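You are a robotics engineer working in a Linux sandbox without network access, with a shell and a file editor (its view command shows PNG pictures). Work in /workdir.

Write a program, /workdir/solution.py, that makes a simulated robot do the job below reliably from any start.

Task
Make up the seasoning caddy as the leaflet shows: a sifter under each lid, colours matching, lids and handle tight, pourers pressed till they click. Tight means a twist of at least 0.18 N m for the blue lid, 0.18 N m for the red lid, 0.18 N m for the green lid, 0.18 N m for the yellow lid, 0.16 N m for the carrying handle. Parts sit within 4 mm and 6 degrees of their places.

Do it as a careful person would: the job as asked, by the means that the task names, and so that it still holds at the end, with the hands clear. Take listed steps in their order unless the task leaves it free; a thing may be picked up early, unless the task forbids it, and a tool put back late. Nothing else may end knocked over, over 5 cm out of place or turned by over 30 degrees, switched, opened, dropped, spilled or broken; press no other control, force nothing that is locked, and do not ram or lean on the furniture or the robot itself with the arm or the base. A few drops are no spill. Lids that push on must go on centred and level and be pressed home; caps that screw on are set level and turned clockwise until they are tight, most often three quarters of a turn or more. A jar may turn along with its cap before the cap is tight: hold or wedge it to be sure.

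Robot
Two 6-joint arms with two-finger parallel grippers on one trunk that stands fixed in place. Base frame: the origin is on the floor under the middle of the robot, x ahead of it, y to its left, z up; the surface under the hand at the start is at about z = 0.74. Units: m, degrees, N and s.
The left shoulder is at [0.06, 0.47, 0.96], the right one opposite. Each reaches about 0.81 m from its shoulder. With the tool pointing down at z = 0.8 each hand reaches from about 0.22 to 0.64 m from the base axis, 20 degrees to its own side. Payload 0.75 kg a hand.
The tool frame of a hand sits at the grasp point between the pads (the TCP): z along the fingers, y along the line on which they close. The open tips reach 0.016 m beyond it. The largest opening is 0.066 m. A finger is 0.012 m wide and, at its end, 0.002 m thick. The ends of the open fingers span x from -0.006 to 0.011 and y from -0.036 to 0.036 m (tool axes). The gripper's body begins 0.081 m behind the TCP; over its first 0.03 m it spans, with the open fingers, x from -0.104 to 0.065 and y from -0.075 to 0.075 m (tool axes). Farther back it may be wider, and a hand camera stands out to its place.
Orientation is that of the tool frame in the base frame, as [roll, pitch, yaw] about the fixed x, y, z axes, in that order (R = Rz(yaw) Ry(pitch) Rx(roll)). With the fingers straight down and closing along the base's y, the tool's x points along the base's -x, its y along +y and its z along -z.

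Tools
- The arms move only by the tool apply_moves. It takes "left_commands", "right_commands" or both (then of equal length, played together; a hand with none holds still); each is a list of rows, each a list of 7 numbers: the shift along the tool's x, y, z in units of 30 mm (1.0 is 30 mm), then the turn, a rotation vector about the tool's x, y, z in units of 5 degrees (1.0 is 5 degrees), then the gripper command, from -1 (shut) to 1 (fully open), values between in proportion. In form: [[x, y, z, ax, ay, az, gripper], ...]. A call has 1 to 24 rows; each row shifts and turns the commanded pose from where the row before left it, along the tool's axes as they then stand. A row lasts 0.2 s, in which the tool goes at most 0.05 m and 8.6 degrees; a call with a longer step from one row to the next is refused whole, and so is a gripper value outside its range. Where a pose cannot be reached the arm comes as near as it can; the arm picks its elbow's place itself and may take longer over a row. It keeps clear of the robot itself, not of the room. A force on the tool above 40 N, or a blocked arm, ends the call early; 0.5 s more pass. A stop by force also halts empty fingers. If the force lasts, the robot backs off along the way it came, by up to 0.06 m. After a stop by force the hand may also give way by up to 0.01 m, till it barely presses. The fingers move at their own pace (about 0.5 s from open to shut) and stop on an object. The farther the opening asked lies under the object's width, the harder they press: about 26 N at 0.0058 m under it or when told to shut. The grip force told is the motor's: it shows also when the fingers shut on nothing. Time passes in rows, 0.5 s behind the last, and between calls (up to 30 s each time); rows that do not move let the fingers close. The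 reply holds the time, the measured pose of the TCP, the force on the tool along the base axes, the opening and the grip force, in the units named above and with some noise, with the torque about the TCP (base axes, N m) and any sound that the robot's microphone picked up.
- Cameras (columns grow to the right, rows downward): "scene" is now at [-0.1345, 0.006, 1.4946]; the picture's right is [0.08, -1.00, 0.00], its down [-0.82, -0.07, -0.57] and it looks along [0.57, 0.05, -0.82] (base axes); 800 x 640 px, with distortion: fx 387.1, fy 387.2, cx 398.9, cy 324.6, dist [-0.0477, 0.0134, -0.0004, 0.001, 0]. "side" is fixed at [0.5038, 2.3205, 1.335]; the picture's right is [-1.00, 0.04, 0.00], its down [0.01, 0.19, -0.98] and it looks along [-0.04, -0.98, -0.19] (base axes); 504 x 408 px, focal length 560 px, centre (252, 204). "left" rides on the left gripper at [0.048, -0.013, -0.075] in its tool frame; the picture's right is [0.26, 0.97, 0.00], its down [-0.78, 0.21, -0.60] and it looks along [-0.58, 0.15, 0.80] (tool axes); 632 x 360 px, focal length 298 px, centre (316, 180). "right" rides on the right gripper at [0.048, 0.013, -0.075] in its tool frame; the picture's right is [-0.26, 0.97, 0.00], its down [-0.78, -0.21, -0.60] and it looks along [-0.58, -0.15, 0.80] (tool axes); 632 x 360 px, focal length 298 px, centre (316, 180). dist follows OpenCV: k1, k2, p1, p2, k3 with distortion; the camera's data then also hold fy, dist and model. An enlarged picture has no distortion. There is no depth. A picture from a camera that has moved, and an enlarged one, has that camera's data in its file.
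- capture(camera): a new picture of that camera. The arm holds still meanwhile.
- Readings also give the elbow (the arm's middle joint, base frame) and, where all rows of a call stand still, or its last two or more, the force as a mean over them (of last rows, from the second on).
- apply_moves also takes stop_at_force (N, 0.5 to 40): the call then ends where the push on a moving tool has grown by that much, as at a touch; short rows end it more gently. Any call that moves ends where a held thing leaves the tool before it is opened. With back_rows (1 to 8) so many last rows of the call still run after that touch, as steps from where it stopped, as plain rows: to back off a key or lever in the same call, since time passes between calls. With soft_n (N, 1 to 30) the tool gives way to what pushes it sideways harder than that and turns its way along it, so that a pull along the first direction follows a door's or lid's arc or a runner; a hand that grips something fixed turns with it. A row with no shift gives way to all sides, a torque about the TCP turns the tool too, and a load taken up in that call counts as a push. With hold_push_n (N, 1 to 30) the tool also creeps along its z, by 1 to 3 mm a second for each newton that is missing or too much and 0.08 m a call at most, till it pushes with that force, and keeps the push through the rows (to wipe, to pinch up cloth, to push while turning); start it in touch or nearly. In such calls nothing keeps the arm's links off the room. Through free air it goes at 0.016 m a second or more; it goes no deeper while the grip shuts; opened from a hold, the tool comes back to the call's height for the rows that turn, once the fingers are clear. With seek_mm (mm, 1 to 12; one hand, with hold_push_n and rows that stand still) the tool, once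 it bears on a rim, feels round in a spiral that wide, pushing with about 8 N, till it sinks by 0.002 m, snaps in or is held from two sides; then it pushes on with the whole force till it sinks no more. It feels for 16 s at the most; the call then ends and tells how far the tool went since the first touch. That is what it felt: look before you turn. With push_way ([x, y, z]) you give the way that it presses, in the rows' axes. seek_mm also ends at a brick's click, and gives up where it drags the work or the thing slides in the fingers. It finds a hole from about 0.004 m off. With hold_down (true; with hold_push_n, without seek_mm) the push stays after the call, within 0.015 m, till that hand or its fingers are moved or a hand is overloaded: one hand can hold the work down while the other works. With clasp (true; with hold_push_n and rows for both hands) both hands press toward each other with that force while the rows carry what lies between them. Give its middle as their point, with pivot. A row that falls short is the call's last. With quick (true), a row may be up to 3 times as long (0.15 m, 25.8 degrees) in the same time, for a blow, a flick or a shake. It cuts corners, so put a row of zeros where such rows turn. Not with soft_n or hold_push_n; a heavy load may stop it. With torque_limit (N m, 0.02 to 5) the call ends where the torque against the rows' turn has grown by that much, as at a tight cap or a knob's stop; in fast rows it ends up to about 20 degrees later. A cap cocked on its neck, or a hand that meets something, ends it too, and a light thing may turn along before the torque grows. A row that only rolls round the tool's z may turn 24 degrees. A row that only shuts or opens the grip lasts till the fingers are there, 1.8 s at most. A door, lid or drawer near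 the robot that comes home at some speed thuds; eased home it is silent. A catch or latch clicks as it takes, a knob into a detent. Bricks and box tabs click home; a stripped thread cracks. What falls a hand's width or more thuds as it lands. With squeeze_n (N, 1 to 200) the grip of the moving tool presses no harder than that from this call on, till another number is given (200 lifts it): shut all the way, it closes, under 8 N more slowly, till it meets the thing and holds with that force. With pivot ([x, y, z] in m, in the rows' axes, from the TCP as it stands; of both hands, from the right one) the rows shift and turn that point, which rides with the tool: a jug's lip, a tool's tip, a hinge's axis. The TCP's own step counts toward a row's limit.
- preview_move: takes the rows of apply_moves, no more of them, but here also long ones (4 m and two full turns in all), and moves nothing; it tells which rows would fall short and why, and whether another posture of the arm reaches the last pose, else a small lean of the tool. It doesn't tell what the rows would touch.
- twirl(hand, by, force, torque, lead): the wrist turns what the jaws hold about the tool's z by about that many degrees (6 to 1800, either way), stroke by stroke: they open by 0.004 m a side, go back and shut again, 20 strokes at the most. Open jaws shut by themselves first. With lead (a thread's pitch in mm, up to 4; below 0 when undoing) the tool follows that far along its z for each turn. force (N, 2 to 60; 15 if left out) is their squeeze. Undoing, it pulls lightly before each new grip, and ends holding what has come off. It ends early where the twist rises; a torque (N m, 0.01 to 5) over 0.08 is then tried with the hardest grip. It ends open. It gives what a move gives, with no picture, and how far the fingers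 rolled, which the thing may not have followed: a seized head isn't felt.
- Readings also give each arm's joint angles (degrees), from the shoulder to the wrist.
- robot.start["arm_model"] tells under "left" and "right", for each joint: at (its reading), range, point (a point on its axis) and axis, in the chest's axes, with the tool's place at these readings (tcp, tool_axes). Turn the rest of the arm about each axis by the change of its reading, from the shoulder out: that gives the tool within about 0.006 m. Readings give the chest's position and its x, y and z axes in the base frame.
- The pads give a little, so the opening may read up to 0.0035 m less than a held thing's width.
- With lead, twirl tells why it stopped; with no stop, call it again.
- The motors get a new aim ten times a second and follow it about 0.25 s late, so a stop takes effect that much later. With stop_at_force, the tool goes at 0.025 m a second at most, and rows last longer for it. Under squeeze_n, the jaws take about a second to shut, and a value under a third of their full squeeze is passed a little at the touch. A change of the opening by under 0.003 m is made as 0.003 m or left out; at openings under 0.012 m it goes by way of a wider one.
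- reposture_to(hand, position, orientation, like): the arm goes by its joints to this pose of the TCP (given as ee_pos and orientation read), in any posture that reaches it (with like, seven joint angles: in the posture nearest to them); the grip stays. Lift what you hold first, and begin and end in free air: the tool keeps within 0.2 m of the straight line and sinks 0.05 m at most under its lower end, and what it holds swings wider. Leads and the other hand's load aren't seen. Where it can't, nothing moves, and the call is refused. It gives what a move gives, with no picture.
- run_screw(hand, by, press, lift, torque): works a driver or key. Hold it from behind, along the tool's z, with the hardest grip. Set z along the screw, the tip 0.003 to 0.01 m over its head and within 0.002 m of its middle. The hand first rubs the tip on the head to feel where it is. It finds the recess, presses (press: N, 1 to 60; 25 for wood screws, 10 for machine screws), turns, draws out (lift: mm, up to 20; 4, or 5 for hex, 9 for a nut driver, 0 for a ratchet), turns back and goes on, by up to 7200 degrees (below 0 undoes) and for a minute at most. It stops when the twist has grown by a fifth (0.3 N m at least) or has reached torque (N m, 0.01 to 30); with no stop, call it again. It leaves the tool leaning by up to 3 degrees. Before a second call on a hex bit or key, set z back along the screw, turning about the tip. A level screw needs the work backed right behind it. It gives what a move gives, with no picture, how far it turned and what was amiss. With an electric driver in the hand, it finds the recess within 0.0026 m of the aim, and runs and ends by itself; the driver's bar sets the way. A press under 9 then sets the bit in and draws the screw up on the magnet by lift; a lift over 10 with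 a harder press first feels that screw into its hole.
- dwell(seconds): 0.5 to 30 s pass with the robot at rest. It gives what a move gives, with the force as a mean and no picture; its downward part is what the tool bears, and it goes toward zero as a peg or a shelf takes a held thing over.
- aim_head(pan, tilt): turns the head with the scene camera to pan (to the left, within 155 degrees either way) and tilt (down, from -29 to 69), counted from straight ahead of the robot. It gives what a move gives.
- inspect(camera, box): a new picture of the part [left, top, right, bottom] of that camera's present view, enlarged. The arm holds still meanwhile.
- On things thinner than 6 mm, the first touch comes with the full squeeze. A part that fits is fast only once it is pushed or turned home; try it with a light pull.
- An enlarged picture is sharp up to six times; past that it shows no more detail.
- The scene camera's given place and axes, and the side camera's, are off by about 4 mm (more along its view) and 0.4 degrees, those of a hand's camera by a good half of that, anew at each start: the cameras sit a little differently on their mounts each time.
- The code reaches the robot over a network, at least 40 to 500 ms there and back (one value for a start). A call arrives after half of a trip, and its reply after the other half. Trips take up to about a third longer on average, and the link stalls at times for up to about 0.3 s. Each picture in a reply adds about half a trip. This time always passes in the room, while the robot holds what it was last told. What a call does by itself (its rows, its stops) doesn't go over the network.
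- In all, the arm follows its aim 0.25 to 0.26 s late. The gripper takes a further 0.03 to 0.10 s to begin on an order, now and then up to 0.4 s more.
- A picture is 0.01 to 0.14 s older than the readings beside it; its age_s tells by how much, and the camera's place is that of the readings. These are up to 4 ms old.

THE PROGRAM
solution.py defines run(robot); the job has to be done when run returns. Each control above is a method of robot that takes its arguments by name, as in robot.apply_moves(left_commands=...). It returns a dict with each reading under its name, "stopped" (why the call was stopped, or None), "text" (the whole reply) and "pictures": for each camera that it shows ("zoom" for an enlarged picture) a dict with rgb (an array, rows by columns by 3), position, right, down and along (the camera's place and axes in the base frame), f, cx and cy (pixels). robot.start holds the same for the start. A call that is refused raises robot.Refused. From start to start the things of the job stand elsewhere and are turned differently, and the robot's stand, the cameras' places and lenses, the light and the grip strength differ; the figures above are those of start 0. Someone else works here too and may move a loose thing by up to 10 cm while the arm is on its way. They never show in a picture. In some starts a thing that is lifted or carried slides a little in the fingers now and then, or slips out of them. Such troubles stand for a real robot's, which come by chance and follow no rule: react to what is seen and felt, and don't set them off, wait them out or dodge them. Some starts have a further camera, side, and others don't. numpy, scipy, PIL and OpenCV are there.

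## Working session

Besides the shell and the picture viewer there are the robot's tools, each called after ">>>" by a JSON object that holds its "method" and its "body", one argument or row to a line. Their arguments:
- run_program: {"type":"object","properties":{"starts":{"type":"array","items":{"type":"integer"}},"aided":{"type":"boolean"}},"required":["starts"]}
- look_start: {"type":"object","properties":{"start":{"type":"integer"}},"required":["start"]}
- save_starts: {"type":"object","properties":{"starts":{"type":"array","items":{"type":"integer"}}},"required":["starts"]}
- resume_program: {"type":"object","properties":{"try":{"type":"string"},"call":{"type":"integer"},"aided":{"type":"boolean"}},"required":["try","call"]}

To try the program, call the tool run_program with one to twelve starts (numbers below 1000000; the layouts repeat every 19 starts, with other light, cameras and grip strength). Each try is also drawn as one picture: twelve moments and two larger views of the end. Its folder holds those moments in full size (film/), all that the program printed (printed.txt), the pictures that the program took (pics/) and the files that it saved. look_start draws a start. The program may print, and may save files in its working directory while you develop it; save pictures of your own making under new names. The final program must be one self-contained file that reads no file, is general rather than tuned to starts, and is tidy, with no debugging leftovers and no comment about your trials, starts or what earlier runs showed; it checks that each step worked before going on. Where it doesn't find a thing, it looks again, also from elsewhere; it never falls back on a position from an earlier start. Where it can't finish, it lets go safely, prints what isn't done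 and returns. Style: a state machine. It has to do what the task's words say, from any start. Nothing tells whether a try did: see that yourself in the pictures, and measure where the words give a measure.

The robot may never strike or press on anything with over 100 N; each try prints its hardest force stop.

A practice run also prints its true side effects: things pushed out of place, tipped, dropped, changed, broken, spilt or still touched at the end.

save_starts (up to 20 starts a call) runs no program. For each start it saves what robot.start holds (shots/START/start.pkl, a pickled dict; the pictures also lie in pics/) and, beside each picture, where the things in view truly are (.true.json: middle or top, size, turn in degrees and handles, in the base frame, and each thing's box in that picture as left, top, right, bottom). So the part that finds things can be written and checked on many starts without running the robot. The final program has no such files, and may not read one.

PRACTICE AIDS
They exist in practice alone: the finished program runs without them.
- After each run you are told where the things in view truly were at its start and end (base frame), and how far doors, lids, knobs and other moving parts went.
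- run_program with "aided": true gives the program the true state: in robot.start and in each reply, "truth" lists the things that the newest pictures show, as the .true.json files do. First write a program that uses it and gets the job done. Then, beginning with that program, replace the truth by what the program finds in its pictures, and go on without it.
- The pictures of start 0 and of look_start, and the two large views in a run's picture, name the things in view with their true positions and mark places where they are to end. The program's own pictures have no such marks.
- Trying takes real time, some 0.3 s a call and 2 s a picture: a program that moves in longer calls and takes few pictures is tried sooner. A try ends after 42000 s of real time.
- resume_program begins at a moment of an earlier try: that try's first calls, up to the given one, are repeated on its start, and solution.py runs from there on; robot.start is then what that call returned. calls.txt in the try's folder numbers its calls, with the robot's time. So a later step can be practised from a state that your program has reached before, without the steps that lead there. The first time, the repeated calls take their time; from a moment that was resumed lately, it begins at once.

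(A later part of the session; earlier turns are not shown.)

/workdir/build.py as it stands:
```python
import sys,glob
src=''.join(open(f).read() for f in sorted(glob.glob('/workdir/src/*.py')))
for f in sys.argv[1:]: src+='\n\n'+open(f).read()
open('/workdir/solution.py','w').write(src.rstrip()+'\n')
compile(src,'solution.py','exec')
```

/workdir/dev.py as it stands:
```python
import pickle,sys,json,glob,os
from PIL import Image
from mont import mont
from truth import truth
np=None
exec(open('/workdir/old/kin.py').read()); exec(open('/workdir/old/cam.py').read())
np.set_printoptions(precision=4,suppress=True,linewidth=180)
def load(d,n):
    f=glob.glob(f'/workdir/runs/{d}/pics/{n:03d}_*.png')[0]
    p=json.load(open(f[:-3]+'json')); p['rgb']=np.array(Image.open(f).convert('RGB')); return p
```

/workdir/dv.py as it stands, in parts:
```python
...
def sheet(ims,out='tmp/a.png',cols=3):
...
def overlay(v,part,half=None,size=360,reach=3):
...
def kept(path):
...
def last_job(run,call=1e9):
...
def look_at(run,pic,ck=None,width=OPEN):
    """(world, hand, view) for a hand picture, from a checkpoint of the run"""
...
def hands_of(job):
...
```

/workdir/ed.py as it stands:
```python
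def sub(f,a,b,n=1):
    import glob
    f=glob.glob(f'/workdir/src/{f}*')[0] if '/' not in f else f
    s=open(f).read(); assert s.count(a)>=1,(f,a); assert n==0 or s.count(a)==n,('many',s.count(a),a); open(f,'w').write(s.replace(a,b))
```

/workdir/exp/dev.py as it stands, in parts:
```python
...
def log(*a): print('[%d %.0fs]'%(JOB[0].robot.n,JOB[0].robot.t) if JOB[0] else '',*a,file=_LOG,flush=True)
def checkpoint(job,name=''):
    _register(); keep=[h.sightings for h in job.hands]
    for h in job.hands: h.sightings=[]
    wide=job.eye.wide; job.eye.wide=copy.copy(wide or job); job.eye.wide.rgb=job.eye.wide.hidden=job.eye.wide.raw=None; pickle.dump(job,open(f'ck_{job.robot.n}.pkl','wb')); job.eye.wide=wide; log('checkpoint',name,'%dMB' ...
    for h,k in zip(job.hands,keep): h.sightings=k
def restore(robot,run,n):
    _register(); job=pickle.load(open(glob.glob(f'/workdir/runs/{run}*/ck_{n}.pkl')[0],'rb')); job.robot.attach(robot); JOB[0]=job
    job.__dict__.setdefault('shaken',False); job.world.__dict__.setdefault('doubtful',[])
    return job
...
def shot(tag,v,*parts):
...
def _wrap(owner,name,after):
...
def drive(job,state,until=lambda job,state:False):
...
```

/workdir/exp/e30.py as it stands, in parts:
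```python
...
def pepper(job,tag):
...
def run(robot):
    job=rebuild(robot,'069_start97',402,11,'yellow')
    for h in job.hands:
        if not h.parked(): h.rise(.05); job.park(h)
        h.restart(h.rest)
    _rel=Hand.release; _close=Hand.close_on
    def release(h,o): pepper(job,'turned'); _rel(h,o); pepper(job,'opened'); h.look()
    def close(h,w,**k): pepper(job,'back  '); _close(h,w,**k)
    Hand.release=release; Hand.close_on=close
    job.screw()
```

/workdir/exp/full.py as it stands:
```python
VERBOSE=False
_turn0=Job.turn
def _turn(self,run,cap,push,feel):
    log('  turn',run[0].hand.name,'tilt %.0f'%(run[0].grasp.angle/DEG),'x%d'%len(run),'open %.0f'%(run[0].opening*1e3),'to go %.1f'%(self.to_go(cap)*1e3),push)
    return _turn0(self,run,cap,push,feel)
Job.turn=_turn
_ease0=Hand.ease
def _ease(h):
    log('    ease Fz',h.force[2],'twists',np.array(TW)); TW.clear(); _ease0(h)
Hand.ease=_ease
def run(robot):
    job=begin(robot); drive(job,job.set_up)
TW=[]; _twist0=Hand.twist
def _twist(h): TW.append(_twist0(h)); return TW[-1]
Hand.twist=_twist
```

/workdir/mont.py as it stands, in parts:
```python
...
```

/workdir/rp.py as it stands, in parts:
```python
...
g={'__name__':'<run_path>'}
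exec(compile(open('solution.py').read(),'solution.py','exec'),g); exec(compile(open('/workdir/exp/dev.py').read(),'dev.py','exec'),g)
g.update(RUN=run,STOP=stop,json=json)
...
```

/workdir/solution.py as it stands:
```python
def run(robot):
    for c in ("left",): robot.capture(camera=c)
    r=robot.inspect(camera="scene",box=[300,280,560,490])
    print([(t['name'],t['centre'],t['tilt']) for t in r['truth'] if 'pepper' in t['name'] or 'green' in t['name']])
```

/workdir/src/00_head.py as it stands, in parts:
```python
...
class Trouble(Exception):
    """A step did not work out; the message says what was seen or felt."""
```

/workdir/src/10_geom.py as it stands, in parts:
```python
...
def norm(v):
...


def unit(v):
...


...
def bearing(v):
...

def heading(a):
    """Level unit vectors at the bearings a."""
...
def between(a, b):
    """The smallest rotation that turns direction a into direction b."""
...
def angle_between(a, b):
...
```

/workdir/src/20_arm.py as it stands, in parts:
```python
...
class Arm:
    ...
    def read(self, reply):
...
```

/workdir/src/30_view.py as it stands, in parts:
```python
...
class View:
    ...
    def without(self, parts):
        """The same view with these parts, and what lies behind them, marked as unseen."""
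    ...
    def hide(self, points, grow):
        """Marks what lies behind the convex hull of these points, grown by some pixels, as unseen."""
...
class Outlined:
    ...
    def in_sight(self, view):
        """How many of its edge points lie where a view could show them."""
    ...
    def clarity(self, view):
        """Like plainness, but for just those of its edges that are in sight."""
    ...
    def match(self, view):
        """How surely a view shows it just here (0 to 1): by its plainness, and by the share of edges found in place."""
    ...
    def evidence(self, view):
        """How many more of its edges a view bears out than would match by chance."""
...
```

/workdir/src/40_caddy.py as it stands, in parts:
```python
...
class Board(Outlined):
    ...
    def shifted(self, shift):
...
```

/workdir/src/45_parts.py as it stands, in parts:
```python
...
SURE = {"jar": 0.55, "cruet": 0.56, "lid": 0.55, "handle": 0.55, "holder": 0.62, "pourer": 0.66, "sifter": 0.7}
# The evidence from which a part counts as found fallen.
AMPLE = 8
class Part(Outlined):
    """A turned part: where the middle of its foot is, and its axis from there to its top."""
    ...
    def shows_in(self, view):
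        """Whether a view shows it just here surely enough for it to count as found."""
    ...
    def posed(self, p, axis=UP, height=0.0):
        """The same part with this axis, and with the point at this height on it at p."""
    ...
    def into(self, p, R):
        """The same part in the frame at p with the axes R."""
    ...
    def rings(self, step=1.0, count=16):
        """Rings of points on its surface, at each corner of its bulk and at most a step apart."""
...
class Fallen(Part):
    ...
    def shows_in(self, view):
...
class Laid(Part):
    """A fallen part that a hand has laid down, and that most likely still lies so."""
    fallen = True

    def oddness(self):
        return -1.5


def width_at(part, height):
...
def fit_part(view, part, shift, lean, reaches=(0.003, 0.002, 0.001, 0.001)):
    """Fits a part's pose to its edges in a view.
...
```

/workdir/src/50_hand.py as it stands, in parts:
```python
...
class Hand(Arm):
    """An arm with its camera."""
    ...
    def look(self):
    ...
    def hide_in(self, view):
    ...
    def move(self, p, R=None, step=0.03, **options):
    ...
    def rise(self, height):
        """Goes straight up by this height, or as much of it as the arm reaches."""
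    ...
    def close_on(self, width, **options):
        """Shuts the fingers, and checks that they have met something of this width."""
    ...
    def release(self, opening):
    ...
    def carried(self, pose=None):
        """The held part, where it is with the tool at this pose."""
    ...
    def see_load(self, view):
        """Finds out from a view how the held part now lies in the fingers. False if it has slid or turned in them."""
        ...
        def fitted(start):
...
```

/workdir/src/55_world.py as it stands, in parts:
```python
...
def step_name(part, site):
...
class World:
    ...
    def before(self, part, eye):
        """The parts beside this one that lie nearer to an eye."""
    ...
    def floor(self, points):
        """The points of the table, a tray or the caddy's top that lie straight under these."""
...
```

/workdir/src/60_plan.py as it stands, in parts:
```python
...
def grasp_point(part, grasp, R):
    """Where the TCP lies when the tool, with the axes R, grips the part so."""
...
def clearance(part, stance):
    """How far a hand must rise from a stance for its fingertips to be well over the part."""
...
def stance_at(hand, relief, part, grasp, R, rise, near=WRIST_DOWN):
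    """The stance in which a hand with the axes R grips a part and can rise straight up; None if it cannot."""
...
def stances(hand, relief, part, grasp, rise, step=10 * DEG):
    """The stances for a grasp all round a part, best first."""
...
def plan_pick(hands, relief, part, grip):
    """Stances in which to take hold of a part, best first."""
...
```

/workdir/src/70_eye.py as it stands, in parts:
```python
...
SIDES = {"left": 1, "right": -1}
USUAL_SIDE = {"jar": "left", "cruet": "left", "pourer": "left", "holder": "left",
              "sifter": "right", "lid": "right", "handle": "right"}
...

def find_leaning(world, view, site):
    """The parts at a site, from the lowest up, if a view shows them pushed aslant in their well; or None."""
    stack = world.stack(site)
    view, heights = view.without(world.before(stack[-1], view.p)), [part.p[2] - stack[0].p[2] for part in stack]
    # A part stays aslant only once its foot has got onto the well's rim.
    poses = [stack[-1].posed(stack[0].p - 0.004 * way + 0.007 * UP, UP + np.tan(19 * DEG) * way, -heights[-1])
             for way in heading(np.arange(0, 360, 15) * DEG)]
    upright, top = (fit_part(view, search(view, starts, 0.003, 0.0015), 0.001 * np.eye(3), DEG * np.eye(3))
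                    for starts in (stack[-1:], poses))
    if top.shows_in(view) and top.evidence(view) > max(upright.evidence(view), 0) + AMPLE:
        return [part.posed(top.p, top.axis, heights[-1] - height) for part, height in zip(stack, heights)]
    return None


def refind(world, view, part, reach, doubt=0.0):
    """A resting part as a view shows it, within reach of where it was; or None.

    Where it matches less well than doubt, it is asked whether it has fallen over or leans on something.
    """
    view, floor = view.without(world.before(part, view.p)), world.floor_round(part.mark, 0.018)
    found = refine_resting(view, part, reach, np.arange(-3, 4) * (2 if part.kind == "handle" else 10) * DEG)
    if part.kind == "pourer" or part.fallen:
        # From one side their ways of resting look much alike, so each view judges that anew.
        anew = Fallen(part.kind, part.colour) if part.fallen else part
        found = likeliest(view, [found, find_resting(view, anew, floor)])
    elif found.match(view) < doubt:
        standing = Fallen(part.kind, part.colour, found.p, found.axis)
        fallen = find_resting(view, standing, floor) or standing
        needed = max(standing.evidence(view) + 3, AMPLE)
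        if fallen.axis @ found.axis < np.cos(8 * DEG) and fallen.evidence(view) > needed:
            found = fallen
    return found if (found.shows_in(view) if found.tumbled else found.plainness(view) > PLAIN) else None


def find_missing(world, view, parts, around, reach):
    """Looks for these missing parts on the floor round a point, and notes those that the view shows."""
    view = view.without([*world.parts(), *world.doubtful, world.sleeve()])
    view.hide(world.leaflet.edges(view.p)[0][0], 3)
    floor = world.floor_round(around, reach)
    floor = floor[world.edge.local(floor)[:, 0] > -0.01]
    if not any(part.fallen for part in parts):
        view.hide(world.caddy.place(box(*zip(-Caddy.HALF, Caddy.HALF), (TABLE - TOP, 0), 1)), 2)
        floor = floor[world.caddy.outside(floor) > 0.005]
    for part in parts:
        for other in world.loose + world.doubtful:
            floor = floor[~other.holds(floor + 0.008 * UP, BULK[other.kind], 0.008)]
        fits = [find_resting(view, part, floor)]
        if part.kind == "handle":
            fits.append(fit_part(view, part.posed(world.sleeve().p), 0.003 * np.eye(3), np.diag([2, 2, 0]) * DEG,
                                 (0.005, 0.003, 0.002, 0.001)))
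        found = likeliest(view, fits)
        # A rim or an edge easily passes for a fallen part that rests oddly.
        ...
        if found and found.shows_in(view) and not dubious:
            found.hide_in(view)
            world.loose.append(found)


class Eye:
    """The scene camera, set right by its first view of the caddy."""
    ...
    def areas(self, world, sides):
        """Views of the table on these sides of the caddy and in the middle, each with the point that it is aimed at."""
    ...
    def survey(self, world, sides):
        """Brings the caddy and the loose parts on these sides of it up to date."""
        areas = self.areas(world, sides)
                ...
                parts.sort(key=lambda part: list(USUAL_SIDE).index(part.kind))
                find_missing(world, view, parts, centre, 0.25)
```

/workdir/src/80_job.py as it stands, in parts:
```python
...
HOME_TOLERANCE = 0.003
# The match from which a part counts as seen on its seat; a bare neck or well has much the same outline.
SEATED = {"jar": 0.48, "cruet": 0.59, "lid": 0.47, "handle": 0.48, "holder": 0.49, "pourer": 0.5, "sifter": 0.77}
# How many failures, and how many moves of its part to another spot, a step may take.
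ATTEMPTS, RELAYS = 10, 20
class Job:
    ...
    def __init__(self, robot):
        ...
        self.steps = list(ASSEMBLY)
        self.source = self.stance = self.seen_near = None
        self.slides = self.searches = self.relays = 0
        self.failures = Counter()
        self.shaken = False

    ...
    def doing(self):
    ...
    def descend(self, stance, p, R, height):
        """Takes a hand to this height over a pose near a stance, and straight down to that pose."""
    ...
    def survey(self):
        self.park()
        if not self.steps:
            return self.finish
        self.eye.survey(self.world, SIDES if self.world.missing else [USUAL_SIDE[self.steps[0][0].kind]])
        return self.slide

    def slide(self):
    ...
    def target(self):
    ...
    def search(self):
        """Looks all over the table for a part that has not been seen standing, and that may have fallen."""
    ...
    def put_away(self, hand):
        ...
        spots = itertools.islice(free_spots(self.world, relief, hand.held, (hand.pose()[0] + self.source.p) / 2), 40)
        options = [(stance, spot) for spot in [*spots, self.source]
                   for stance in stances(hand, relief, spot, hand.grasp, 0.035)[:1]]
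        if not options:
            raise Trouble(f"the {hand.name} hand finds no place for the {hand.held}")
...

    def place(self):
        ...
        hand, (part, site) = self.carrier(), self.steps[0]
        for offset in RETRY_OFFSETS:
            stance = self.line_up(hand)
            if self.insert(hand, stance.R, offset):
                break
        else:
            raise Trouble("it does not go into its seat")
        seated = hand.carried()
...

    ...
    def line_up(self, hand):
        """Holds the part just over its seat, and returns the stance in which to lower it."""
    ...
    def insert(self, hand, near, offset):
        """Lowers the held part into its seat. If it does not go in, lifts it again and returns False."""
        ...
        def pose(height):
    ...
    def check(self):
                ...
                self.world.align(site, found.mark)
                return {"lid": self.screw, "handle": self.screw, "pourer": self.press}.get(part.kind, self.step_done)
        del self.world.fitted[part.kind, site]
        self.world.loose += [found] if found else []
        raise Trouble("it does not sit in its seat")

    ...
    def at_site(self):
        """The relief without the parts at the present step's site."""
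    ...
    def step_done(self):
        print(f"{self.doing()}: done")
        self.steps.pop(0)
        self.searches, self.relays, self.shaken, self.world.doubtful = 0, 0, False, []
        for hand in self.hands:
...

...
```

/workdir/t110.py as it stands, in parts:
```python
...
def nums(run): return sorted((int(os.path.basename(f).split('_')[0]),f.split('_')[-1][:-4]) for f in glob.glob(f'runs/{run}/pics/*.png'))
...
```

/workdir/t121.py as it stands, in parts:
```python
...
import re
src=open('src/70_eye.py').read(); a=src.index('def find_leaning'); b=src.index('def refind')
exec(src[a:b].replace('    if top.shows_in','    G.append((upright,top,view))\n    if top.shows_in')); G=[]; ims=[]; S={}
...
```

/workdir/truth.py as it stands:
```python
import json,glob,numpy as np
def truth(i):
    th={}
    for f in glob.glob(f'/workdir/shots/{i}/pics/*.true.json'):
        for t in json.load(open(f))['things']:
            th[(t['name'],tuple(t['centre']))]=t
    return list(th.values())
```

```bash
cd /workdir && cat > tmp/e2.py <<'E'
from ed import sub
src=open('src/70_eye.py').read(); a=src.index('def find_leaning'); b=src.index('def refind')
sub('70',src[a:b],'''def see_stack(world, view, site):
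    """The parts at a site as a view shows the topmost: upright, or pushed aslant in their well; None if it is gone."""
    stack = world.stack(site)
    view, heights = view.without(world.before(stack[-1], view.p)), [part.p[2] - stack[0].p[2] for part in stack]
    # A part stays aslant only once its foot has got onto the well's rim.
    poses = [stack[-1].posed(stack[0].p - 0.004 * way + 0.007 * UP, UP + np.tan(19 * DEG) * way, -heights[-1])
             for way in heading(np.arange(0, 360, 15) * DEG)]
    upright, aslant = (fit_part(view, search(view, starts, 0.003, 0.0015), 0.001 * np.eye(3), DEG * np.eye(3))
                       for starts in (stack[-1:], poses))
    if site in WELLS and aslant.shows_in(view) and aslant.evidence(view) > max(upright.evidence(view), 0) + AMPLE:
        return [part.posed(aslant.p, aslant.axis, heights[-1] - height) for part, height in zip(stack, heights)]
    return stack if upright.in_sight(view) < 30 or upright.match(view) > SEATED[upright.kind] else None


''')
sub('80','''# The match from which a part counts as seen on its seat; a bare neck or well has much the same outline.
SEATED = {"jar": 0.48, "cruet": 0.59, "lid": 0.47, "handle": 0.48, "holder": 0.49, "pourer": 0.5, "sifter": 0.77}
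''','')
sub('45','''# The evidence from which''','''# The match from which a part counts as seen on its seat; a bare neck or well has much the same outline.
SEATED = {"jar": 0.48, "cruet": 0.59, "lid": 0.47, "handle": 0.48, "holder": 0.49, "pourer": 0.5, "sifter": 0.77}
# The evidence from which''')
sub('70','''        """Brings the caddy and the loose parts on these sides of it up to date."""''','''        """Brings the caddy and the loose parts on these sides of it up to date, and returns the view of the caddy."""''')
sub('70','''                find_missing(world, view, parts, centre, 0.25)
''','''                find_missing(world, view, parts, centre, 0.25)
        return areas["middle"][0]
''')
sub('70','''            found.hide_in(view)
            world.loose.append(found)
''','''            found.hide_in(view)
            # A sifter on its edge shows poorly from above, so one plain view of it has to do.
            on_edge = found.kind == "sifter" and abs(found.axis[2]) < 0.1 and found.evidence(view) > 3 * AMPLE
            world.loose.append(Laid(found.kind, found.colour, found.p, found.axis) if on_edge else found)
''')
sub('45','''    """A fallen part that a hand has laid down, and that most likely still lies so."""''','''    """A fallen part of which it is known how it was lying, and that most likely still lies so."""''')
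sub('80','''        if not self.steps:
            return self.finish
        self.eye.survey(self.world, SIDES if self.world.missing else [USUAL_SIDE[self.steps[0][0].kind]])
        return self.slide
''','''        sides = SIDES if self.world.missing else [USUAL_SIDE[part.kind] for part, _ in self.steps[:1]]
        self.overview = self.eye.survey(self.world, sides)
        return self.review

    def review(self):
        """Goes back to a part on the caddy that no longer seems to stand as it was left."""
        for site in filter(self.world.stack, SITES):
            top, seen = self.world.stack(site)[-1], see_stack(self.world, self.overview, site)
            aslant = seen and seen[0].axis[2] < np.cos(8 * DEG)
            if aslant or not seen and not self.reviews[top.kind, site]:
                self.reviews[top.kind, site] += 1
                if self.doing() != step_name(top, site):
                    self.steps.insert(0, (top, site))
                return self.straighten if aslant else self.check
        return self.slide if self.steps else self.finish

    def straighten(self):
        """Sets a part that has been pushed aslant upright in its well again, with all that is on it."""
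        part, site = self.steps[0]
        print(f"{self.doing()}: it stands aslant")
        if self.reviews[part.kind, site] > ATTEMPTS:
            return self.give_up
        stack, relief = see_stack(self.world, self.overview, site), self.at_site()
        base = stack[0]
        seated, turn = base.posed(self.world.caddy.site(site, 0)), between(base.axis, UP)
        options = [stance for stance in plan_pick(self.hands, relief, base, GRIPS[base.kind])
                   if abs(stance.R[2, 1]) < 0.12
                   and stance_at(stance.hand, relief, seated, stance.grasp, turn @ stance.R, 0.04, stance.q)]
        if not options:
            raise Trouble("no hand can set it straight")
        stance = options[0]
        hand, R, height = stance.hand, turn @ stance.R, clearance(stack[-1], stance)
        self.descend(stance, stance.p, stance.R, height)
        hand.close_on(width_at(base, stance.grasp.height))
        # Lifted, and drawn a little the way it leans, its foot comes off the rim.
        for shift in (0.009 * base.axis, 0 * UP):
            hand.move(grasp_point(seated, stance.grasp, R) + shift, R, step=0.004, free=False)
        hand.release(stance.opening)
        hand.rise(height)
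        return self.survey
''')
sub('80','''        self.source = self.stance = self.seen_near = None
        self.slides = self.searches = self.relays = 0
        self.failures = Counter()
''','''        self.done = set()
        self.overview = self.source = self.stance = self.seen_near = None
        self.slides = self.searches = self.relays = 0
        self.failures, self.reviews = Counter(), Counter()
''')
sub('80','''                return {"lid": self.screw, "handle": self.screw, "pourer": self.press}.get(part.kind, self.step_done)
        del self.world.fitted[part.kind, site]
''','''                fasten = {"lid": self.screw, "handle": self.screw, "pourer": self.press}.get(part.kind)
                return fasten if fasten and (part.kind, site) not in self.done else self.step_done
        del self.world.fitted[part.kind, site]
        self.done.discard((part.kind, site))
''')
sub('80','''        self.steps.pop(0)
''','''        part, site = self.steps.pop(0)
        self.done.add((part.kind, site))
''')
sub('80','''        options = [(stance, spot) for spot in [*spots, self.source]
                   for stance in stances(hand, relief, spot, hand.grasp, 0.035)[:1]]
''','''        # If the part has slid in them, the fingertips may just touch the floor.
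        options = [(stance, spot) for spot in [*spots, self.source]
                   for stance in stances(hand, relief, spot.shifted(0.003 * UP), hand.grasp, 0.035)[:1]]
''')
sub('80','''        for offset in RETRY_OFFSETS:
            stance = self.line_up(hand)
            if self.insert(hand, stance.R, offset):
                break
        else:
''','''        steepest = (max(map(abs, GRIPS[part.kind].angles)) + 8) * DEG
        # An arm that meets the rim slides away from its shoulder, so it aims a little short.
        aim = -0.0005 * heading(bearing(self.target().p - hand.shoulder))
        for offset in RETRY_OFFSETS:
            stance = self.line_up(hand)
            if self.insert(hand, stance.R, aim + offset):
                break
            if angle_between(hand.held.axis, -UP) > steepest:
                raise Trouble("it has turned too far in the fingers")
            lean = hand.carried().axis * [1, 1, 0]
            if part.kind in ("sifter", "lid") and norm(lean) > 4 * DEG:
                # The side that has been pushed up has to come out over the neck.
                aim = aim - 0.001 * unit(lean)
        else:
''')
E
PYTHONPATH=. python3 tmp/e2.py && python3 build.py && python3 lint.py; for f in runs/06[789]*/dev.log; do grep -H "load.*False" $f | cut -c6-130; done
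```

```text
unused arg edges eye 639
default never used send openings
067_start87/dev.log:[187 342s]   load sifter shift [0.39 0.09 0.59] axis [-8.66 -0.51  2.34] clar 0.85 w 35.4 ang 10  False
067_start87/dev.log:[191 345s]   load sifter shift [-1.62  0.44 17.44] axis [ 4.17  0.21 -1.31] clar 0.86 w 35.4 ang 10  Fals
067_start88/dev.log:[314 585s]   load blue lid shift [ 2.2   0.19 -1.16] axis [-12.29  -0.76   3.52] clar 0.76 w 44.6 ang 10 
068_start90/dev.log:[264 535s]   load sifter shift [-0.19 -0.18  0.8 ] axis [-8.44  0.39  3.88] clar 0.91 w 35.4 ang 20  Fals
068_start90/dev.log:[277 550s]   load sifter shift [ 2.95 -0.06  6.37] axis [-2.83 -0.07  1.87] clar 0.55 w 35.4 ang 20  Fals
068_start94/dev.log:[253 449s]   load sifter shift [ 0.54 -0.15 -0.06] axis [-10.24   0.27   2.91] clar 0.89 w 35.4 ang 10  F
068_start94/dev.log:[257 453s]   load sifter shift [-4.72  0.44 18.66] axis [-3.39  0.04  1.44] clar 0.93 w 35.4 ang 10  Fals
068_start95/dev.log:[305 543s]   load blue lid shift [ 1.03  0.07 -0.15] axis [-4.9  -0.54  0.09] clar 0.69 w 44.6 ang 0  Fal
068_start95/dev.log:[634 1214s]   load yellow lid shift [-0.21 -0.71  1.33] axis [ 3.82  0.49 -1.24] clar 0.71 w 44.6 ang 20 
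068_start95/dev.log:[644 1224s]   load yellow lid shift [-2.74 -0.66  1.06] axis [ 4.25  0.85 -1.03] clar 0.38 w 44.6 ang 20 
069_start100/dev.log:[897 1639s]   load black pourer shift [10.92 -0.03 16.33] axis [-0.5  -0.36  0.84] clar 0.39 w 24.0 ang 
069_start109/dev.log:[264 440s]   load sifter shift [-0.14 -0.19  0.11] axis [-7.61  0.04  5.4 ] clar 0.90 w 35.4 ang 30  Fal
069_start109/dev.log:[275 449s]   load sifter shift [-0.82 -0.23  1.19] axis [-7.05  0.22  7.28] clar 0.91 w 35.4 ang 30  Fal
069_start115/dev.log:[293 549s]   load blue lid shift [ 1.37 -0.12 -0.44] axis [-6.91  0.97  1.64] clar 0.71 w 44.6 ang 10  F
069_start97/dev.log:[422 700s]   load red lid shift [ 2.51 -0.13 -1.06] axis [-10.86   0.82   3.19] clar 0.67 w 44.6 ang 10  
069_start97/dev.log:[433 710s]   load red lid shift [ 2.17 -0.16 -1.6 ] axis [-10.59   0.51   5.69] clar 0.76 w 44.6 ang 10  
069_start97/dev.log:[444 720s]   load red lid shift [ 1.18 -0.05 -1.44] axis [-6.48  0.3   5.17] clar 0.77 w 44.6 ang 10  Fal
069_start98/dev.log:[217 411s]   load sifter shift [-0.83 -0.1   2.82] axis [-8.09  0.09  0.57] clar 0.90 w 35.4 ang 0  False
069_start98/dev.log:[229 422s]   load sifter shift [-5.69  0.79 15.52] axis [-6.49 -0.23  1.61] clar 0.84 w 35.4 ang 0  False
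069_start99/dev.log:[185 372s]   load sifter shift [-0.15 -0.47  1.19] axis [-6.07 -0.47  1.48] clar 0.86 w 35.4 ang 10  Fals
```

```bash
cd /workdir && grep -v ": done" runs/06[789]*/printed.txt | grep -v "made up" | grep -v start109 | cut -c6-150; awk '$1>=180 && $1<=197' runs/067_start87/calls.txt | tr '\n' ';'; tail -n 12 runs/067_start87/dev.log | cut -c1-150;  tail -n 8 runs/068_start94/dev.log | cut -c1-150; tail -n 12 runs/069_start100/dev.log | cut -c1-150; tail -n 7 runs/067_start89/dev.log | cut -c1-150; diff <(sed -n '/def insert/,/def check/p' runs/067_start87/solution.py) <(sed -n '/def insert/,/def check/p' solution.py)
```

```text
067_start88/printed.txt:yellow jar: the left camera does not see it where it was
068_start90/printed.txt:handle: the right hand cannot reach its seat
068_start91/printed.txt:blue jar: the caddy has moved
068_start92/printed.txt:blue jar: the caddy has moved
068_start96/printed.txt:black pourer: no hand can bring it
068_start96/printed.txt:black pourer: it is nowhere to be seen
069_start97/printed.txt:holder: it does not go into its seat
069_start98/printed.txt:red jar: the left camera does not see it where it was
069_start98/printed.txt:green lid: the caddy has moved
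180 336.8 s apply_moves;181 336.8 s capture;182 338.0 s apply_moves;183 338.8 s apply_moves;184 340.0 s apply_moves;185 340.8 s apply_moves;186 341.5 s apply_moves;187 341.6 s capture;188 342.8 s apply_moves;189 343.8 s apply_moves;190 345.3 s apply_moves;191 345.4 s capture;192 351.0 s apply_moves;193 354.2 s apply_moves;194 355.0 s reposture_to;195 355.1 s inspect;196 355.2 s inspect;197 365.3 s apply_moves;[171 325s] checkpoint place sifter on the blue jar 216MB
[179 336s]   load sifter shift [-0.27  0.   -0.77] axis [-0.47  0.27  0.09] clar 0.90 w 35.4 ang 10  True
[179 336s]       stack moved [ 0.3 -0.5]
[181 337s]   load sifter shift [-0.02 -0.    0.02] axis [-0.12  0.03  0.02] clar 0.84 w 35.4 ang 10  True
[181 337s]       stack moved [-0.  -0.1]
[187 342s]     (tool off its aim by [1.19 1.95 4.37] )
[187 342s]   load sifter shift [0.39 0.09 0.59] axis [-8.66 -0.51  2.34] clar 0.85 w 35.4 ang 10  False
[191 345s]     (tool off its aim by [-3.48 -3.76 -0.45] )
[191 345s]   load sifter shift [-1.62  0.44 17.44] axis [ 4.17  0.21 -1.31] clar 0.86 w 35.4 ang 10  False
[191 345s]       stack moved [0.3 0.4]
[191 345s] DIVERGED (missed restart)
[194 345s] DIVERGED ('capture',) (195, 355.1, 'inspect')
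[248 444s]       stack moved [0.1 0. ]
[253 449s]     (tool off its aim by [1.23 1.84 3.5 ] )
[253 449s]   load sifter shift [ 0.54 -0.15 -0.06] axis [-10.24   0.27   2.91] clar 0.89 w 35.4 ang 10  False
[257 453s]     (tool off its aim by [-2.97 -3.85  1.07] )
[257 453s]   load sifter shift [-4.72  0.44 18.66] axis [-3.39  0.04  1.44] clar 0.93 w 35.4 ang 10  False
[257 453s]       stack moved [-0.2 -0.1]
[257 453s] DIVERGED (missed restart)
[263 471s] DIVERGED right pics/298_left.png
[897 1639s]     (tool off its aim by [97.99 59.06 27.77] )
[897 1639s]   load black pourer shift [10.92 -0.03 16.33] axis [-0.5  -0.36  0.84] clar 0.39 w 24.0 ang 55  False
[897 1639s]       stack moved [0. 0.]
[900 1647s]     (tool off its aim by [-20.46   2.42   6.36] )
[900 1647s]   load black pourer shift [0. 0. 0.] axis [0. 0. 0.] clar 0.28 w 24.0 ang 55  the black pourer is not made out in the left hand
[900 1647s]       stack moved [0. 0.]
[900 1647s] TROUBLE place black pourer the black pourer is not made out in the left hand
[900 1647s] checkpoint recover black pourer 210MB
[900 1647s] DIVERGED (extra restart)
[900 1647s] DIVERGED (extra restart)
[900 1647s] DIVERGED (extra restart)
[900 1647s] DIVERGED ('inspect',) (911, 1657.8, 'capture')
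[837 1573s]   refind orange cruet NONE
[837 1573s] TROUBLE fetch orange cruet the left camera does not see it where it was
[837 1573s] checkpoint recover orange cruet 217MB
[837 1573s] DIVERGED (extra restart)
[837 1573s] DIVERGED (extra restart)
[837 1573s] DIVERGED (extra restart)
[837 1573s] DIVERGED ('inspect',) (845, 1588.3, 'capture')
```

```bash
cd /workdir && cat > t122.py <<'E'
from dv import *
for run,n in (('067_start87',187),('068_start94',253),('068_start90',264),('069_start98',217),('069_start99',185),('069_start109',264)):
    d=kept(f'{run}/k_{n:04d}_load.pkl'); job=last_job(run,n); h=hands_of(job)[1]; h.held=d['held']; h.pose=lambda *a:d['pose']; h.width=d['width']; b=h.carried(); h.see_load(d['view']); c=h.carried()
    print(run,'before',np.arccos(b.axis[2])/DEG,'tilt',np.arccos(c.axis[2])/DEG,'z',(c.p[2]-.752-.064)*1e3)
ims=[np.array(Image.open(f)) for f in ('runs/067_start89/v_0837_refind.jpg','runs/067_start87/v_0187_load.jpg','runs/068_start95/v_0644_load.jpg')]
sheet(ims)
E
python3 t122.py
```

```text
067_start87 before 0.7716811521079944 tilt 8.442072233785952 z 1.6617507954873045
068_start94 before 1.0796573707200965 tilt 9.950020573014882 z 1.5729023336809589
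068_start90 before 1.0254784517407622 tilt 8.520148361183141 z 1.113765288318802
069_start98 before 10.224839263520133 tilt 2.1096759675143555 z 18.065006982020794
069_start99 before 0.4436275132324782 tilt 5.852244464647224 z 1.1783641009747714
069_start109 before 0.6853103834549431 tilt 9.010422931533864 z 2.5818855759233705
```

View /workdir/tmp/a.png

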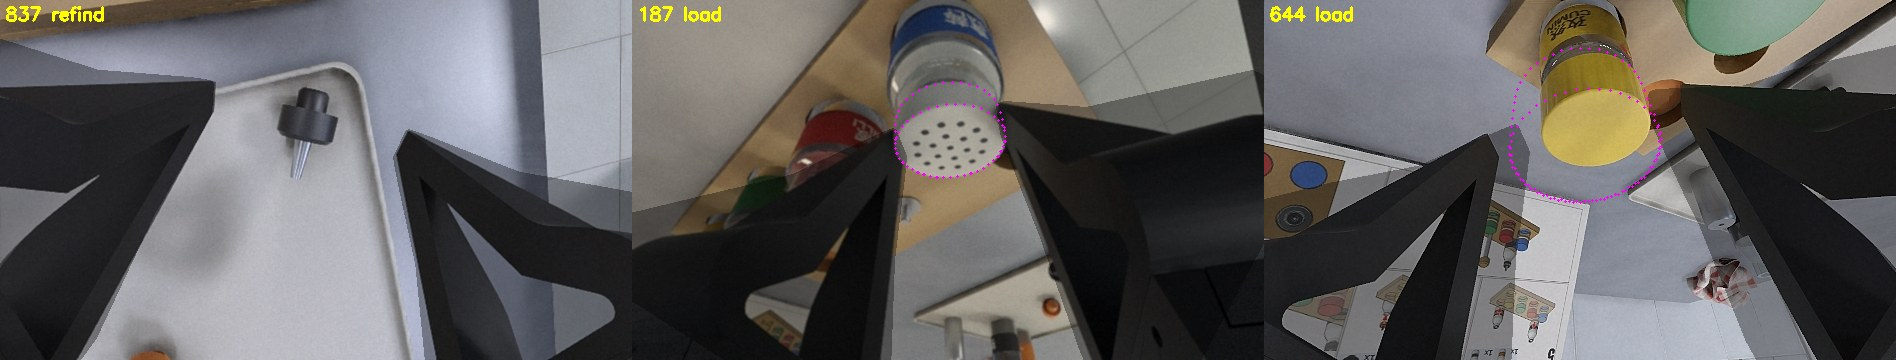

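```bash
cd /workdir && sed -i "s/    job.__dict__.setdefault('shaken',False);/    job.__dict__.setdefault('done',{(p.kind,s) for p,s in ASSEMBLY[:len(ASSEMBLY)-len(job.steps)]}); job.__dict__.setdefault('reviews',Counter()); job.__dict__.setdefault('shaken',False);/" exp/dev.py && python3 - <<'E'
s=open('/workdir/exp/dev.py').read()
s=s.replace("    wide=job.eye.wide; job.eye.wide=copy","    ov=job.__dict__.get('overview'); job.overview=None; wide=job.eye.wide; job.eye.wide=copy").replace("job.eye.wide=wide; log","job.eye.wide=wide; job.overview=ov; log")
s+='''
def _stack(r,w,v,site,pre):
    if pre is True: return 0
    if not r or r[0].axis[2]<.99: log('  STACK',site,r and (r[-1].middle*1e3,r[-1].axis)); shot('stack',v,(r or w.stack(site))[-1])
if 'see_stack' in globals(): _wrap(globals(),'see_stack',_stack)
'''
open('/workdir/exp/dev.py','w').write(s)
s=open('/workdir/exp/e30.py').read(); s=s[:s.index('    _rel=Hand')]+'''    job.done|={('lid',c) for c in SPICES[:3]}
    _rel=Hand.release
    def release(h,o): h.look(); _rel(h,o); pepper(job,'opened')
    Hand.release=release
    drive(job,job.survey,lambda j,s:s==j.fetch)
'''
open('/workdir/exp/e31.py','w').write(s)
E
python3 build.py exp/dev.py exp/full.py exp/e31.py
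```

```text
(no output)
```

>>> {"method": "resume_program", "body": {
  "try": "069_start97",
  "call": 774,
  "aided": true
}}

```text
start 97: the program ran to its end; ended at 1523 s after 120 calls; force stops 0; side effects: none; picture: runs/075_start97/film.png
truly, at the start (base frame, m): bamboo caddy middle [0.433, 0.011, 0.761], turned -126.0 degrees; salt jar middle [0.493, 0.253, 0.779], turned 91.0 degrees; sifter middle [0.399, -0.226, 0.749], turned -88.0 degrees; chilli jar middle [0.388, 0.426, 0.779], turned 3.0 degrees; sifter middle [0.423, -0.285, 0.749], turned 62.0 degrees; pepper jar middle [0.379, 0.357, 0.779], turned -59.0 degrees; sifter middle [0.416, -0.348, 0.749], turned -107.0 degrees; cumin jar middle [0.493, 0.371, 0.779], turned -79.0 degrees; sifter middle [0.405, -0.424, 0.749], turned -88.0 degrees; soy cruet middle [0.576, 0.325, 0.796], turned -91.0 degrees; vinegar cruet middle [0.577, 0.41, 0.796], turned -91.0 degrees; toothpick holder middle [0.597, 0.269, 0.774], turned 163.0 degrees; blue lid middle [0.49, -0.237, 0.755], turned -88.0 degrees; red lid middle [0.6, -0.304, 0.755], turned 50.0 degrees; green lid middle [0.495, -0.407, 0.755], turned -88.0 degrees; yellow lid middle [0.522, -0.339, 0.755], turned 15.0 degrees
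truly, at the end (base frame, m): bamboo caddy middle [0.399, 0.068, 0.761], turned -13.0 degrees; salt jar middle [0.286, 0.055, 0.787], turned 144.0 degrees; chilli jar middle [0.354, 0.04, 0.787], turned 123.0 degrees; pepper jar middle [0.424, 0.022, 0.787], turned -43.0 degrees; cumin jar middle [0.497, 0.008, 0.787], turned 73.0 degrees; soy cruet middle [0.576, 0.325, 0.796], turned -91.0 degrees; vinegar cruet middle [0.577, 0.41, 0.796], turned -91.0 degrees; toothpick holder middle [0.597, 0.269, 0.774], turned 163.0 degrees; blue lid middle [0.286, 0.055, 0.818], turned 33.0 degrees; red lid middle [0.354, 0.04, 0.818], turned 159.0 degrees; green lid middle [0.424, 0.022, 0.818], turned -4.0 degrees; yellow lid middle [0.497, 0.008, 0.818], turned -135.0 degrees; black pourer middle [0.382, 0.258, 0.757], turned -48.0 degrees; orange pourer middle [0.466, 0.305, 0.757], turned -20.0 degrees; carrying handle middle [0.603, -0.226, 0.759], turned -42.0 degrees
green lid: it stands aslant
green lid: done
yellow lid: done
```

```bash
cd /workdir && cut -c1-170 runs/075_start97/dev.log | sed 's/yellow lid \[.*//' | head -50
```

```text
[406 1335s]   caddy scene True [ 0.18  1.69 -0.01] [396.63  71.9  347.03]
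[406 1335s]   STACK green (array([416.81,  10.02, 820.81]), array([-0.1 , -0.3 ,  0.95]))
[406 1335s]   STACK green (array([416.81,  10.02, 820.81]), array([-0.1 , -0.3 ,  0.95]))
[418 1354s] opened pepper jar [424.  22. 787.] 0 green lid [424.  22. 818.] 0 
[424 1365s]   caddy scene True [-0.02 -0.04 -0.01] [396.61  71.86 347.02]
[427 1374s]   seated green lid l0 [-2.71  0.07 -5.57] [-0.77  1.22] plain 0.70 TRUE-est [ 2.4 -4.   0.3] tilt 0/1
[432 1383s]   caddy scene True [-0.05 -0.11 -0.05] [396.61  71.86 347.02]
[435 1393s]   seated yellow lid l20 [ 1.34  0.52 -5.25] [-0.81  0.73] plain 0.77 TRUE-est [ 2.1 -4.1 -0.1] tilt 0/1
[435 1393s] checkpoint screw yellow lid 181MB
[437 1398s]   seated yellow lid l30 [-0.14 -0.62 -5.41] [-0.95 -0.15] plain 0.81 TRUE-est [ 2.3 -3.4  0.1] tilt 0/1
[437 1398s]   turn left tilt 30 x16 open 63 to go 1.0 9.0
[446 1411s]     ease Fz 17.2 twists []
[450 1413s] opened pepper jar [423.  22. 787.] 0 green lid [423.  22. 818.] 0 
[455 1424s]     ease Fz 16.9 twists []
[459 1426s] opened pepper jar [423.  22. 787.] 0 green lid [423.  22. 818.] 0 
[463 1435s]   seated yellow lid l30 [ 0.39 -2.09 -5.47] [-0.91 -0.26] plain 0.81 TRUE-est [ 2.7 -4.   0.2] tilt 0/1
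[463 1435s] checkpoint tighten yellow lid 181MB
[469 1457s]   seated yellow lid r64 [ 1.07 -1.35 -6.15] [-0.07 -0.75] plain 0.58 TRUE-est [ 2.4 -4.7  0.8] tilt 0/1
[477 1472s]   seated yellow lid l20 [ 0.42 -1.18 -4.99] [-0.69  0.63] plain 0.80 TRUE-est [ 2.1 -5.1 -0.3] tilt 0/1
[477 1472s]   turn left tilt 20 x5 open 63 to go 1.4 4.0
[490 1486s]     ease Fz 5.6 twists [0.06 0.76]
[494 1488s] opened pepper jar [423.  22. 787.] 0 green lid [423.  22. 818.] 0 
[502 1497s]     ease Fz 4.8 twists [0.8]
[506 1498s] opened pepper jar [423.  22. 787.] 0 green lid [423.  22. 818.] 0 
[514 1511s] opened pepper jar [424.  22. 787.] 0 green lid [424.  22. 818.] 0 
[517 1514s]   seated yellow lid r64 [ 1.52  0.67 -9.75] [-0.69  1.35] plain 0.79 TRUE-est [ 2.7 -4.5  4.5] tilt 0/2
[522 1523s]   caddy scene True [ 0.44 -0.26  0.09] [397.08  71.95 347.13]
```

```bash
cd /workdir && grep -H "load holder" runs/06[5789]*/dev.log | cut -c6-140 | sed 's/dev.log//' | awk 'NR%3==0'; cat > t123.py <<'E'
from dv import *
from t110 import nums
run='069_start97'; ns=[n for n,k in nums(run) if 1015<n<1075 and k=='left']; print(ns); ims=[]; held=None
for n in ns[1:9]:
    w,h,v=look_at(run,n,402,.028); p,R=h.pose()
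    h.grasp=Grasp(.045,.008,20*DEG)
    if held is None:
        part=Part('holder','steel').posed(p+R@[FINGER_X,0,TIP-.008],UP,.045); held=part.into(p,R)
    h.held=held; b=h.carried(); ok=h.see_load(v); c=h.carried()
    print(n,'shift',(h.held.at(.045)-held.at(.045))*1e3,'turn',angle_between(b.axis,c.axis)/DEG,'foot',(c.p-w.caddy.site('steel',0))*1e3,'clar %.2f -> %.2f'%(b.clarity(v),c.clarity(v)),ok); held=h.held; ims.append(overlay(v,c))
sheet(ims,cols=4)
E
python3 t123.py
```

```text
067_start85/:[1010 2211s]   load holder shift [ 0.47 -0.04 -0.46] axis [-0.25 -0.01  0.09] clar 0.55 w 28.0 ang 20  True
067_start86/:[985 2042s]   load holder shift [ 0.24  0.04 -0.23] axis [-0.08 -0.06  0.03] clar 0.62 w 28.0 ang 20  True
067_start88/:[989 1924s]   load holder shift [ 0.48 -0.09 -0.69] axis [ 0.21 -0.03 -0.08] clar 0.63 w 28.0 ang 20  True
068_start91/:[942 1782s]   load holder shift [-0.24  0.13 -0.01] axis [ 0.34 -0.14 -0.12] clar 0.63 w 28.0 ang 20  True
068_start92/:[973 1995s]   load holder shift [ 0.43 -0.24 -0.46] axis [-0.15  0.17  0.05] clar 0.63 w 28.0 ang 20  True
068_start96/:[1008 2032s]   load holder shift [-0.3   0.25 -0.05] axis [ 0.5  -0.28 -0.18] clar 0.65 w 28.0 ang 20  True
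069_start115/:[915 1862s]   load holder shift [ 0.08  0.05 -0.12] axis [-0.09 -0.06  0.03] clar 0.62 w 28.0 ang 20  True
069_start99/:[938 1924s]   load holder shift [-0.1   0.03  0.  ] axis [ 0.14  0.02 -0.05] clar 0.64 w 28.0 ang 20  True
[1018, 1028, 1030, 1037, 1040, 1042, 1044, 1048, 1051, 1053, 1058, 1061, 1063, 1068, 1072, 1074]
1028 shift [1.22 0.09 0.11] turn 0.5549285298288126 foot [ 0.27  3.87 28.71] clar 0.51 -> 0.61 True
1030 shift [-0.23  0.05  0.28] turn 0.4448505461646788 foot [-1.86  1.84 20.59] clar 0.63 -> 0.64 True
1037 shift [-0.06 -0.01  0.08] turn 1.154385768499894 foot [-0.13  1.63  0.02] clar 0.53 -> 0.53 True
1040 shift [ 0.12  0.02 -0.16] turn 1.387578129269393 foot [-3.06  8.   34.64] clar 0.71 -> 0.72 True
1042 shift [ 0.29 -0.08 -0.4 ] turn 0.29665567503749624 foot [ 1.97  2.93 28.32] clar 0.63 -> 0.63 True
1044 shift [-0.   -0.   -0.01] turn 0.05164299921987617 foot [ 0.7   1.13 22.51] clar 0.58 -> 0.58 True
1048 shift [-0.17 -0.    0.16] turn 0.1435735717510174 foot [1.02 0.62 0.7 ] clar 0.53 -> 0.53 True
1051 shift [0.03 0.02 0.06] turn 0.12762462847605024 foot [-6.81  7.22 28.29] clar 0.69 -> 0.69 True
```

View /workdir/tmp/a.png

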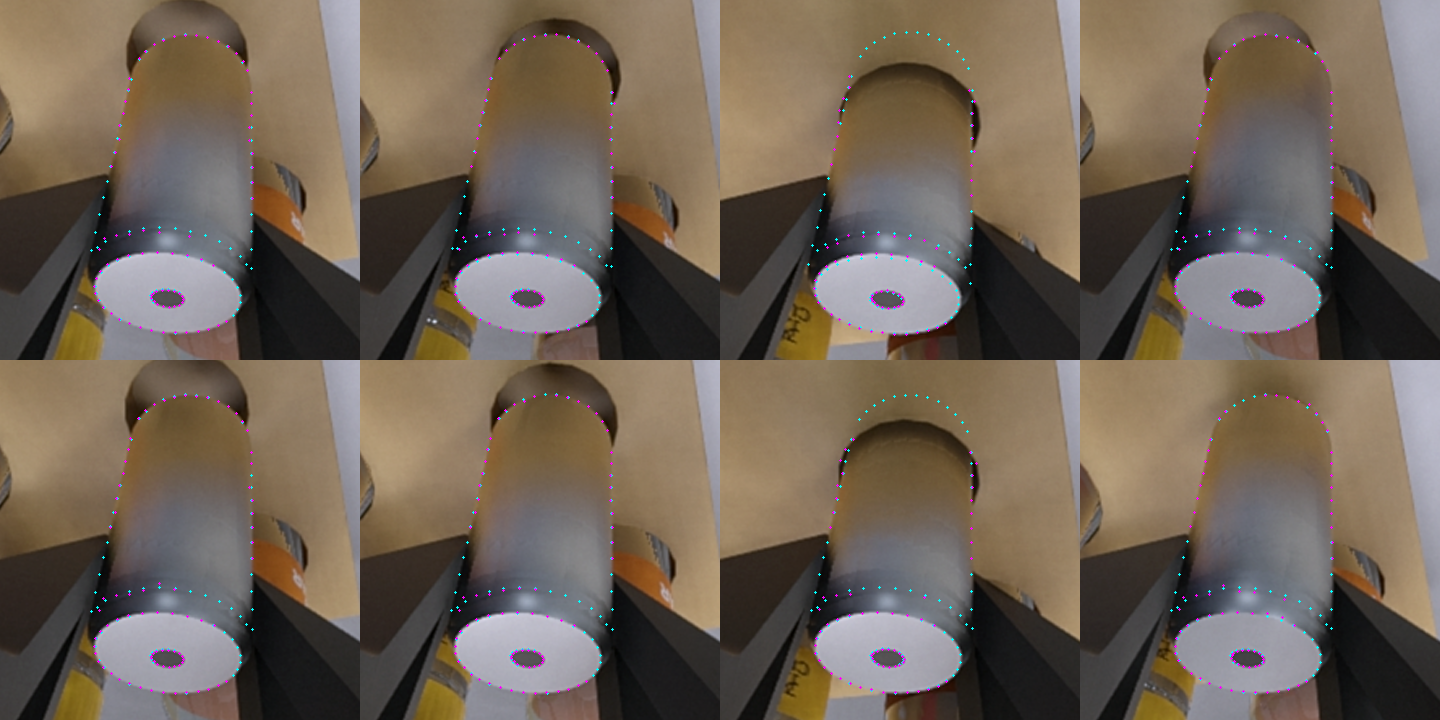

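```bash
cd /workdir && cat > t123.py <<'E'
from dv import *
from t110 import nums
run='069_start97'
for width in (.027,.028,.029,.030):
  for mask in (0,1):
    held=None; row=[]
    for n in (1028,1030,1037,1040,1042,1044,1048,1051,1053,1058):
        w,h,v=look_at(run,n,402,width); p,R=h.pose(); h.grasp=Grasp(.045,.008,20*DEG)
        h.held=held or Part('holder','steel').posed(p+R@[FINGER_X,0,TIP-.008],UP,.045).into(p,R); b=h.carried()
        if mask:
            pts=b.rings(.003).reshape(-1,3); v.hide(pts[pts[:,2]<TOP+.003],5)
        ok=h.see_load(v); c=h.carried(); held=h.held; row.append('%.0f/%.2f'%(angle_between(b.axis,c.axis)/DEG,c.clarity(v)))
    print(width,mask,*row)
E
python3 t123.py
```

```text
0.027 0 1/0.61 0/0.64 1/0.53 1/0.72 0/0.63 0/0.58 0/0.53 0/0.69 0/0.71 8/0.64
0.027 1 1/0.61 0/0.64 1/0.59 0/0.72 0/0.63 0/0.58 0/0.61 0/0.69 0/0.71 2/0.62
0.028 0 1/0.61 0/0.64 1/0.53 1/0.72 0/0.63 0/0.58 0/0.53 0/0.69 0/0.70 8/0.64
0.028 1 1/0.61 0/0.64 1/0.59 0/0.72 0/0.63 0/0.58 0/0.61 0/0.69 0/0.70 2/0.62
0.029 0 1/0.61 0/0.64 1/0.54 1/0.72 0/0.63 0/0.58 0/0.53 0/0.69 0/0.70 8/0.65
0.029 1 1/0.61 0/0.64 1/0.59 0/0.72 0/0.63 0/0.58 0/0.61 0/0.69 0/0.70 2/0.70
0.03 0 1/0.62 0/0.65 1/0.54 1/0.73 0/0.63 0/0.59 0/0.54 0/0.69 0/0.71 8/0.65
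0.03 1 1/0.62 0/0.65 1/0.61 0/0.72 0/0.63 0/0.59 0/0.62 0/0.69 0/0.71 2/0.69
```

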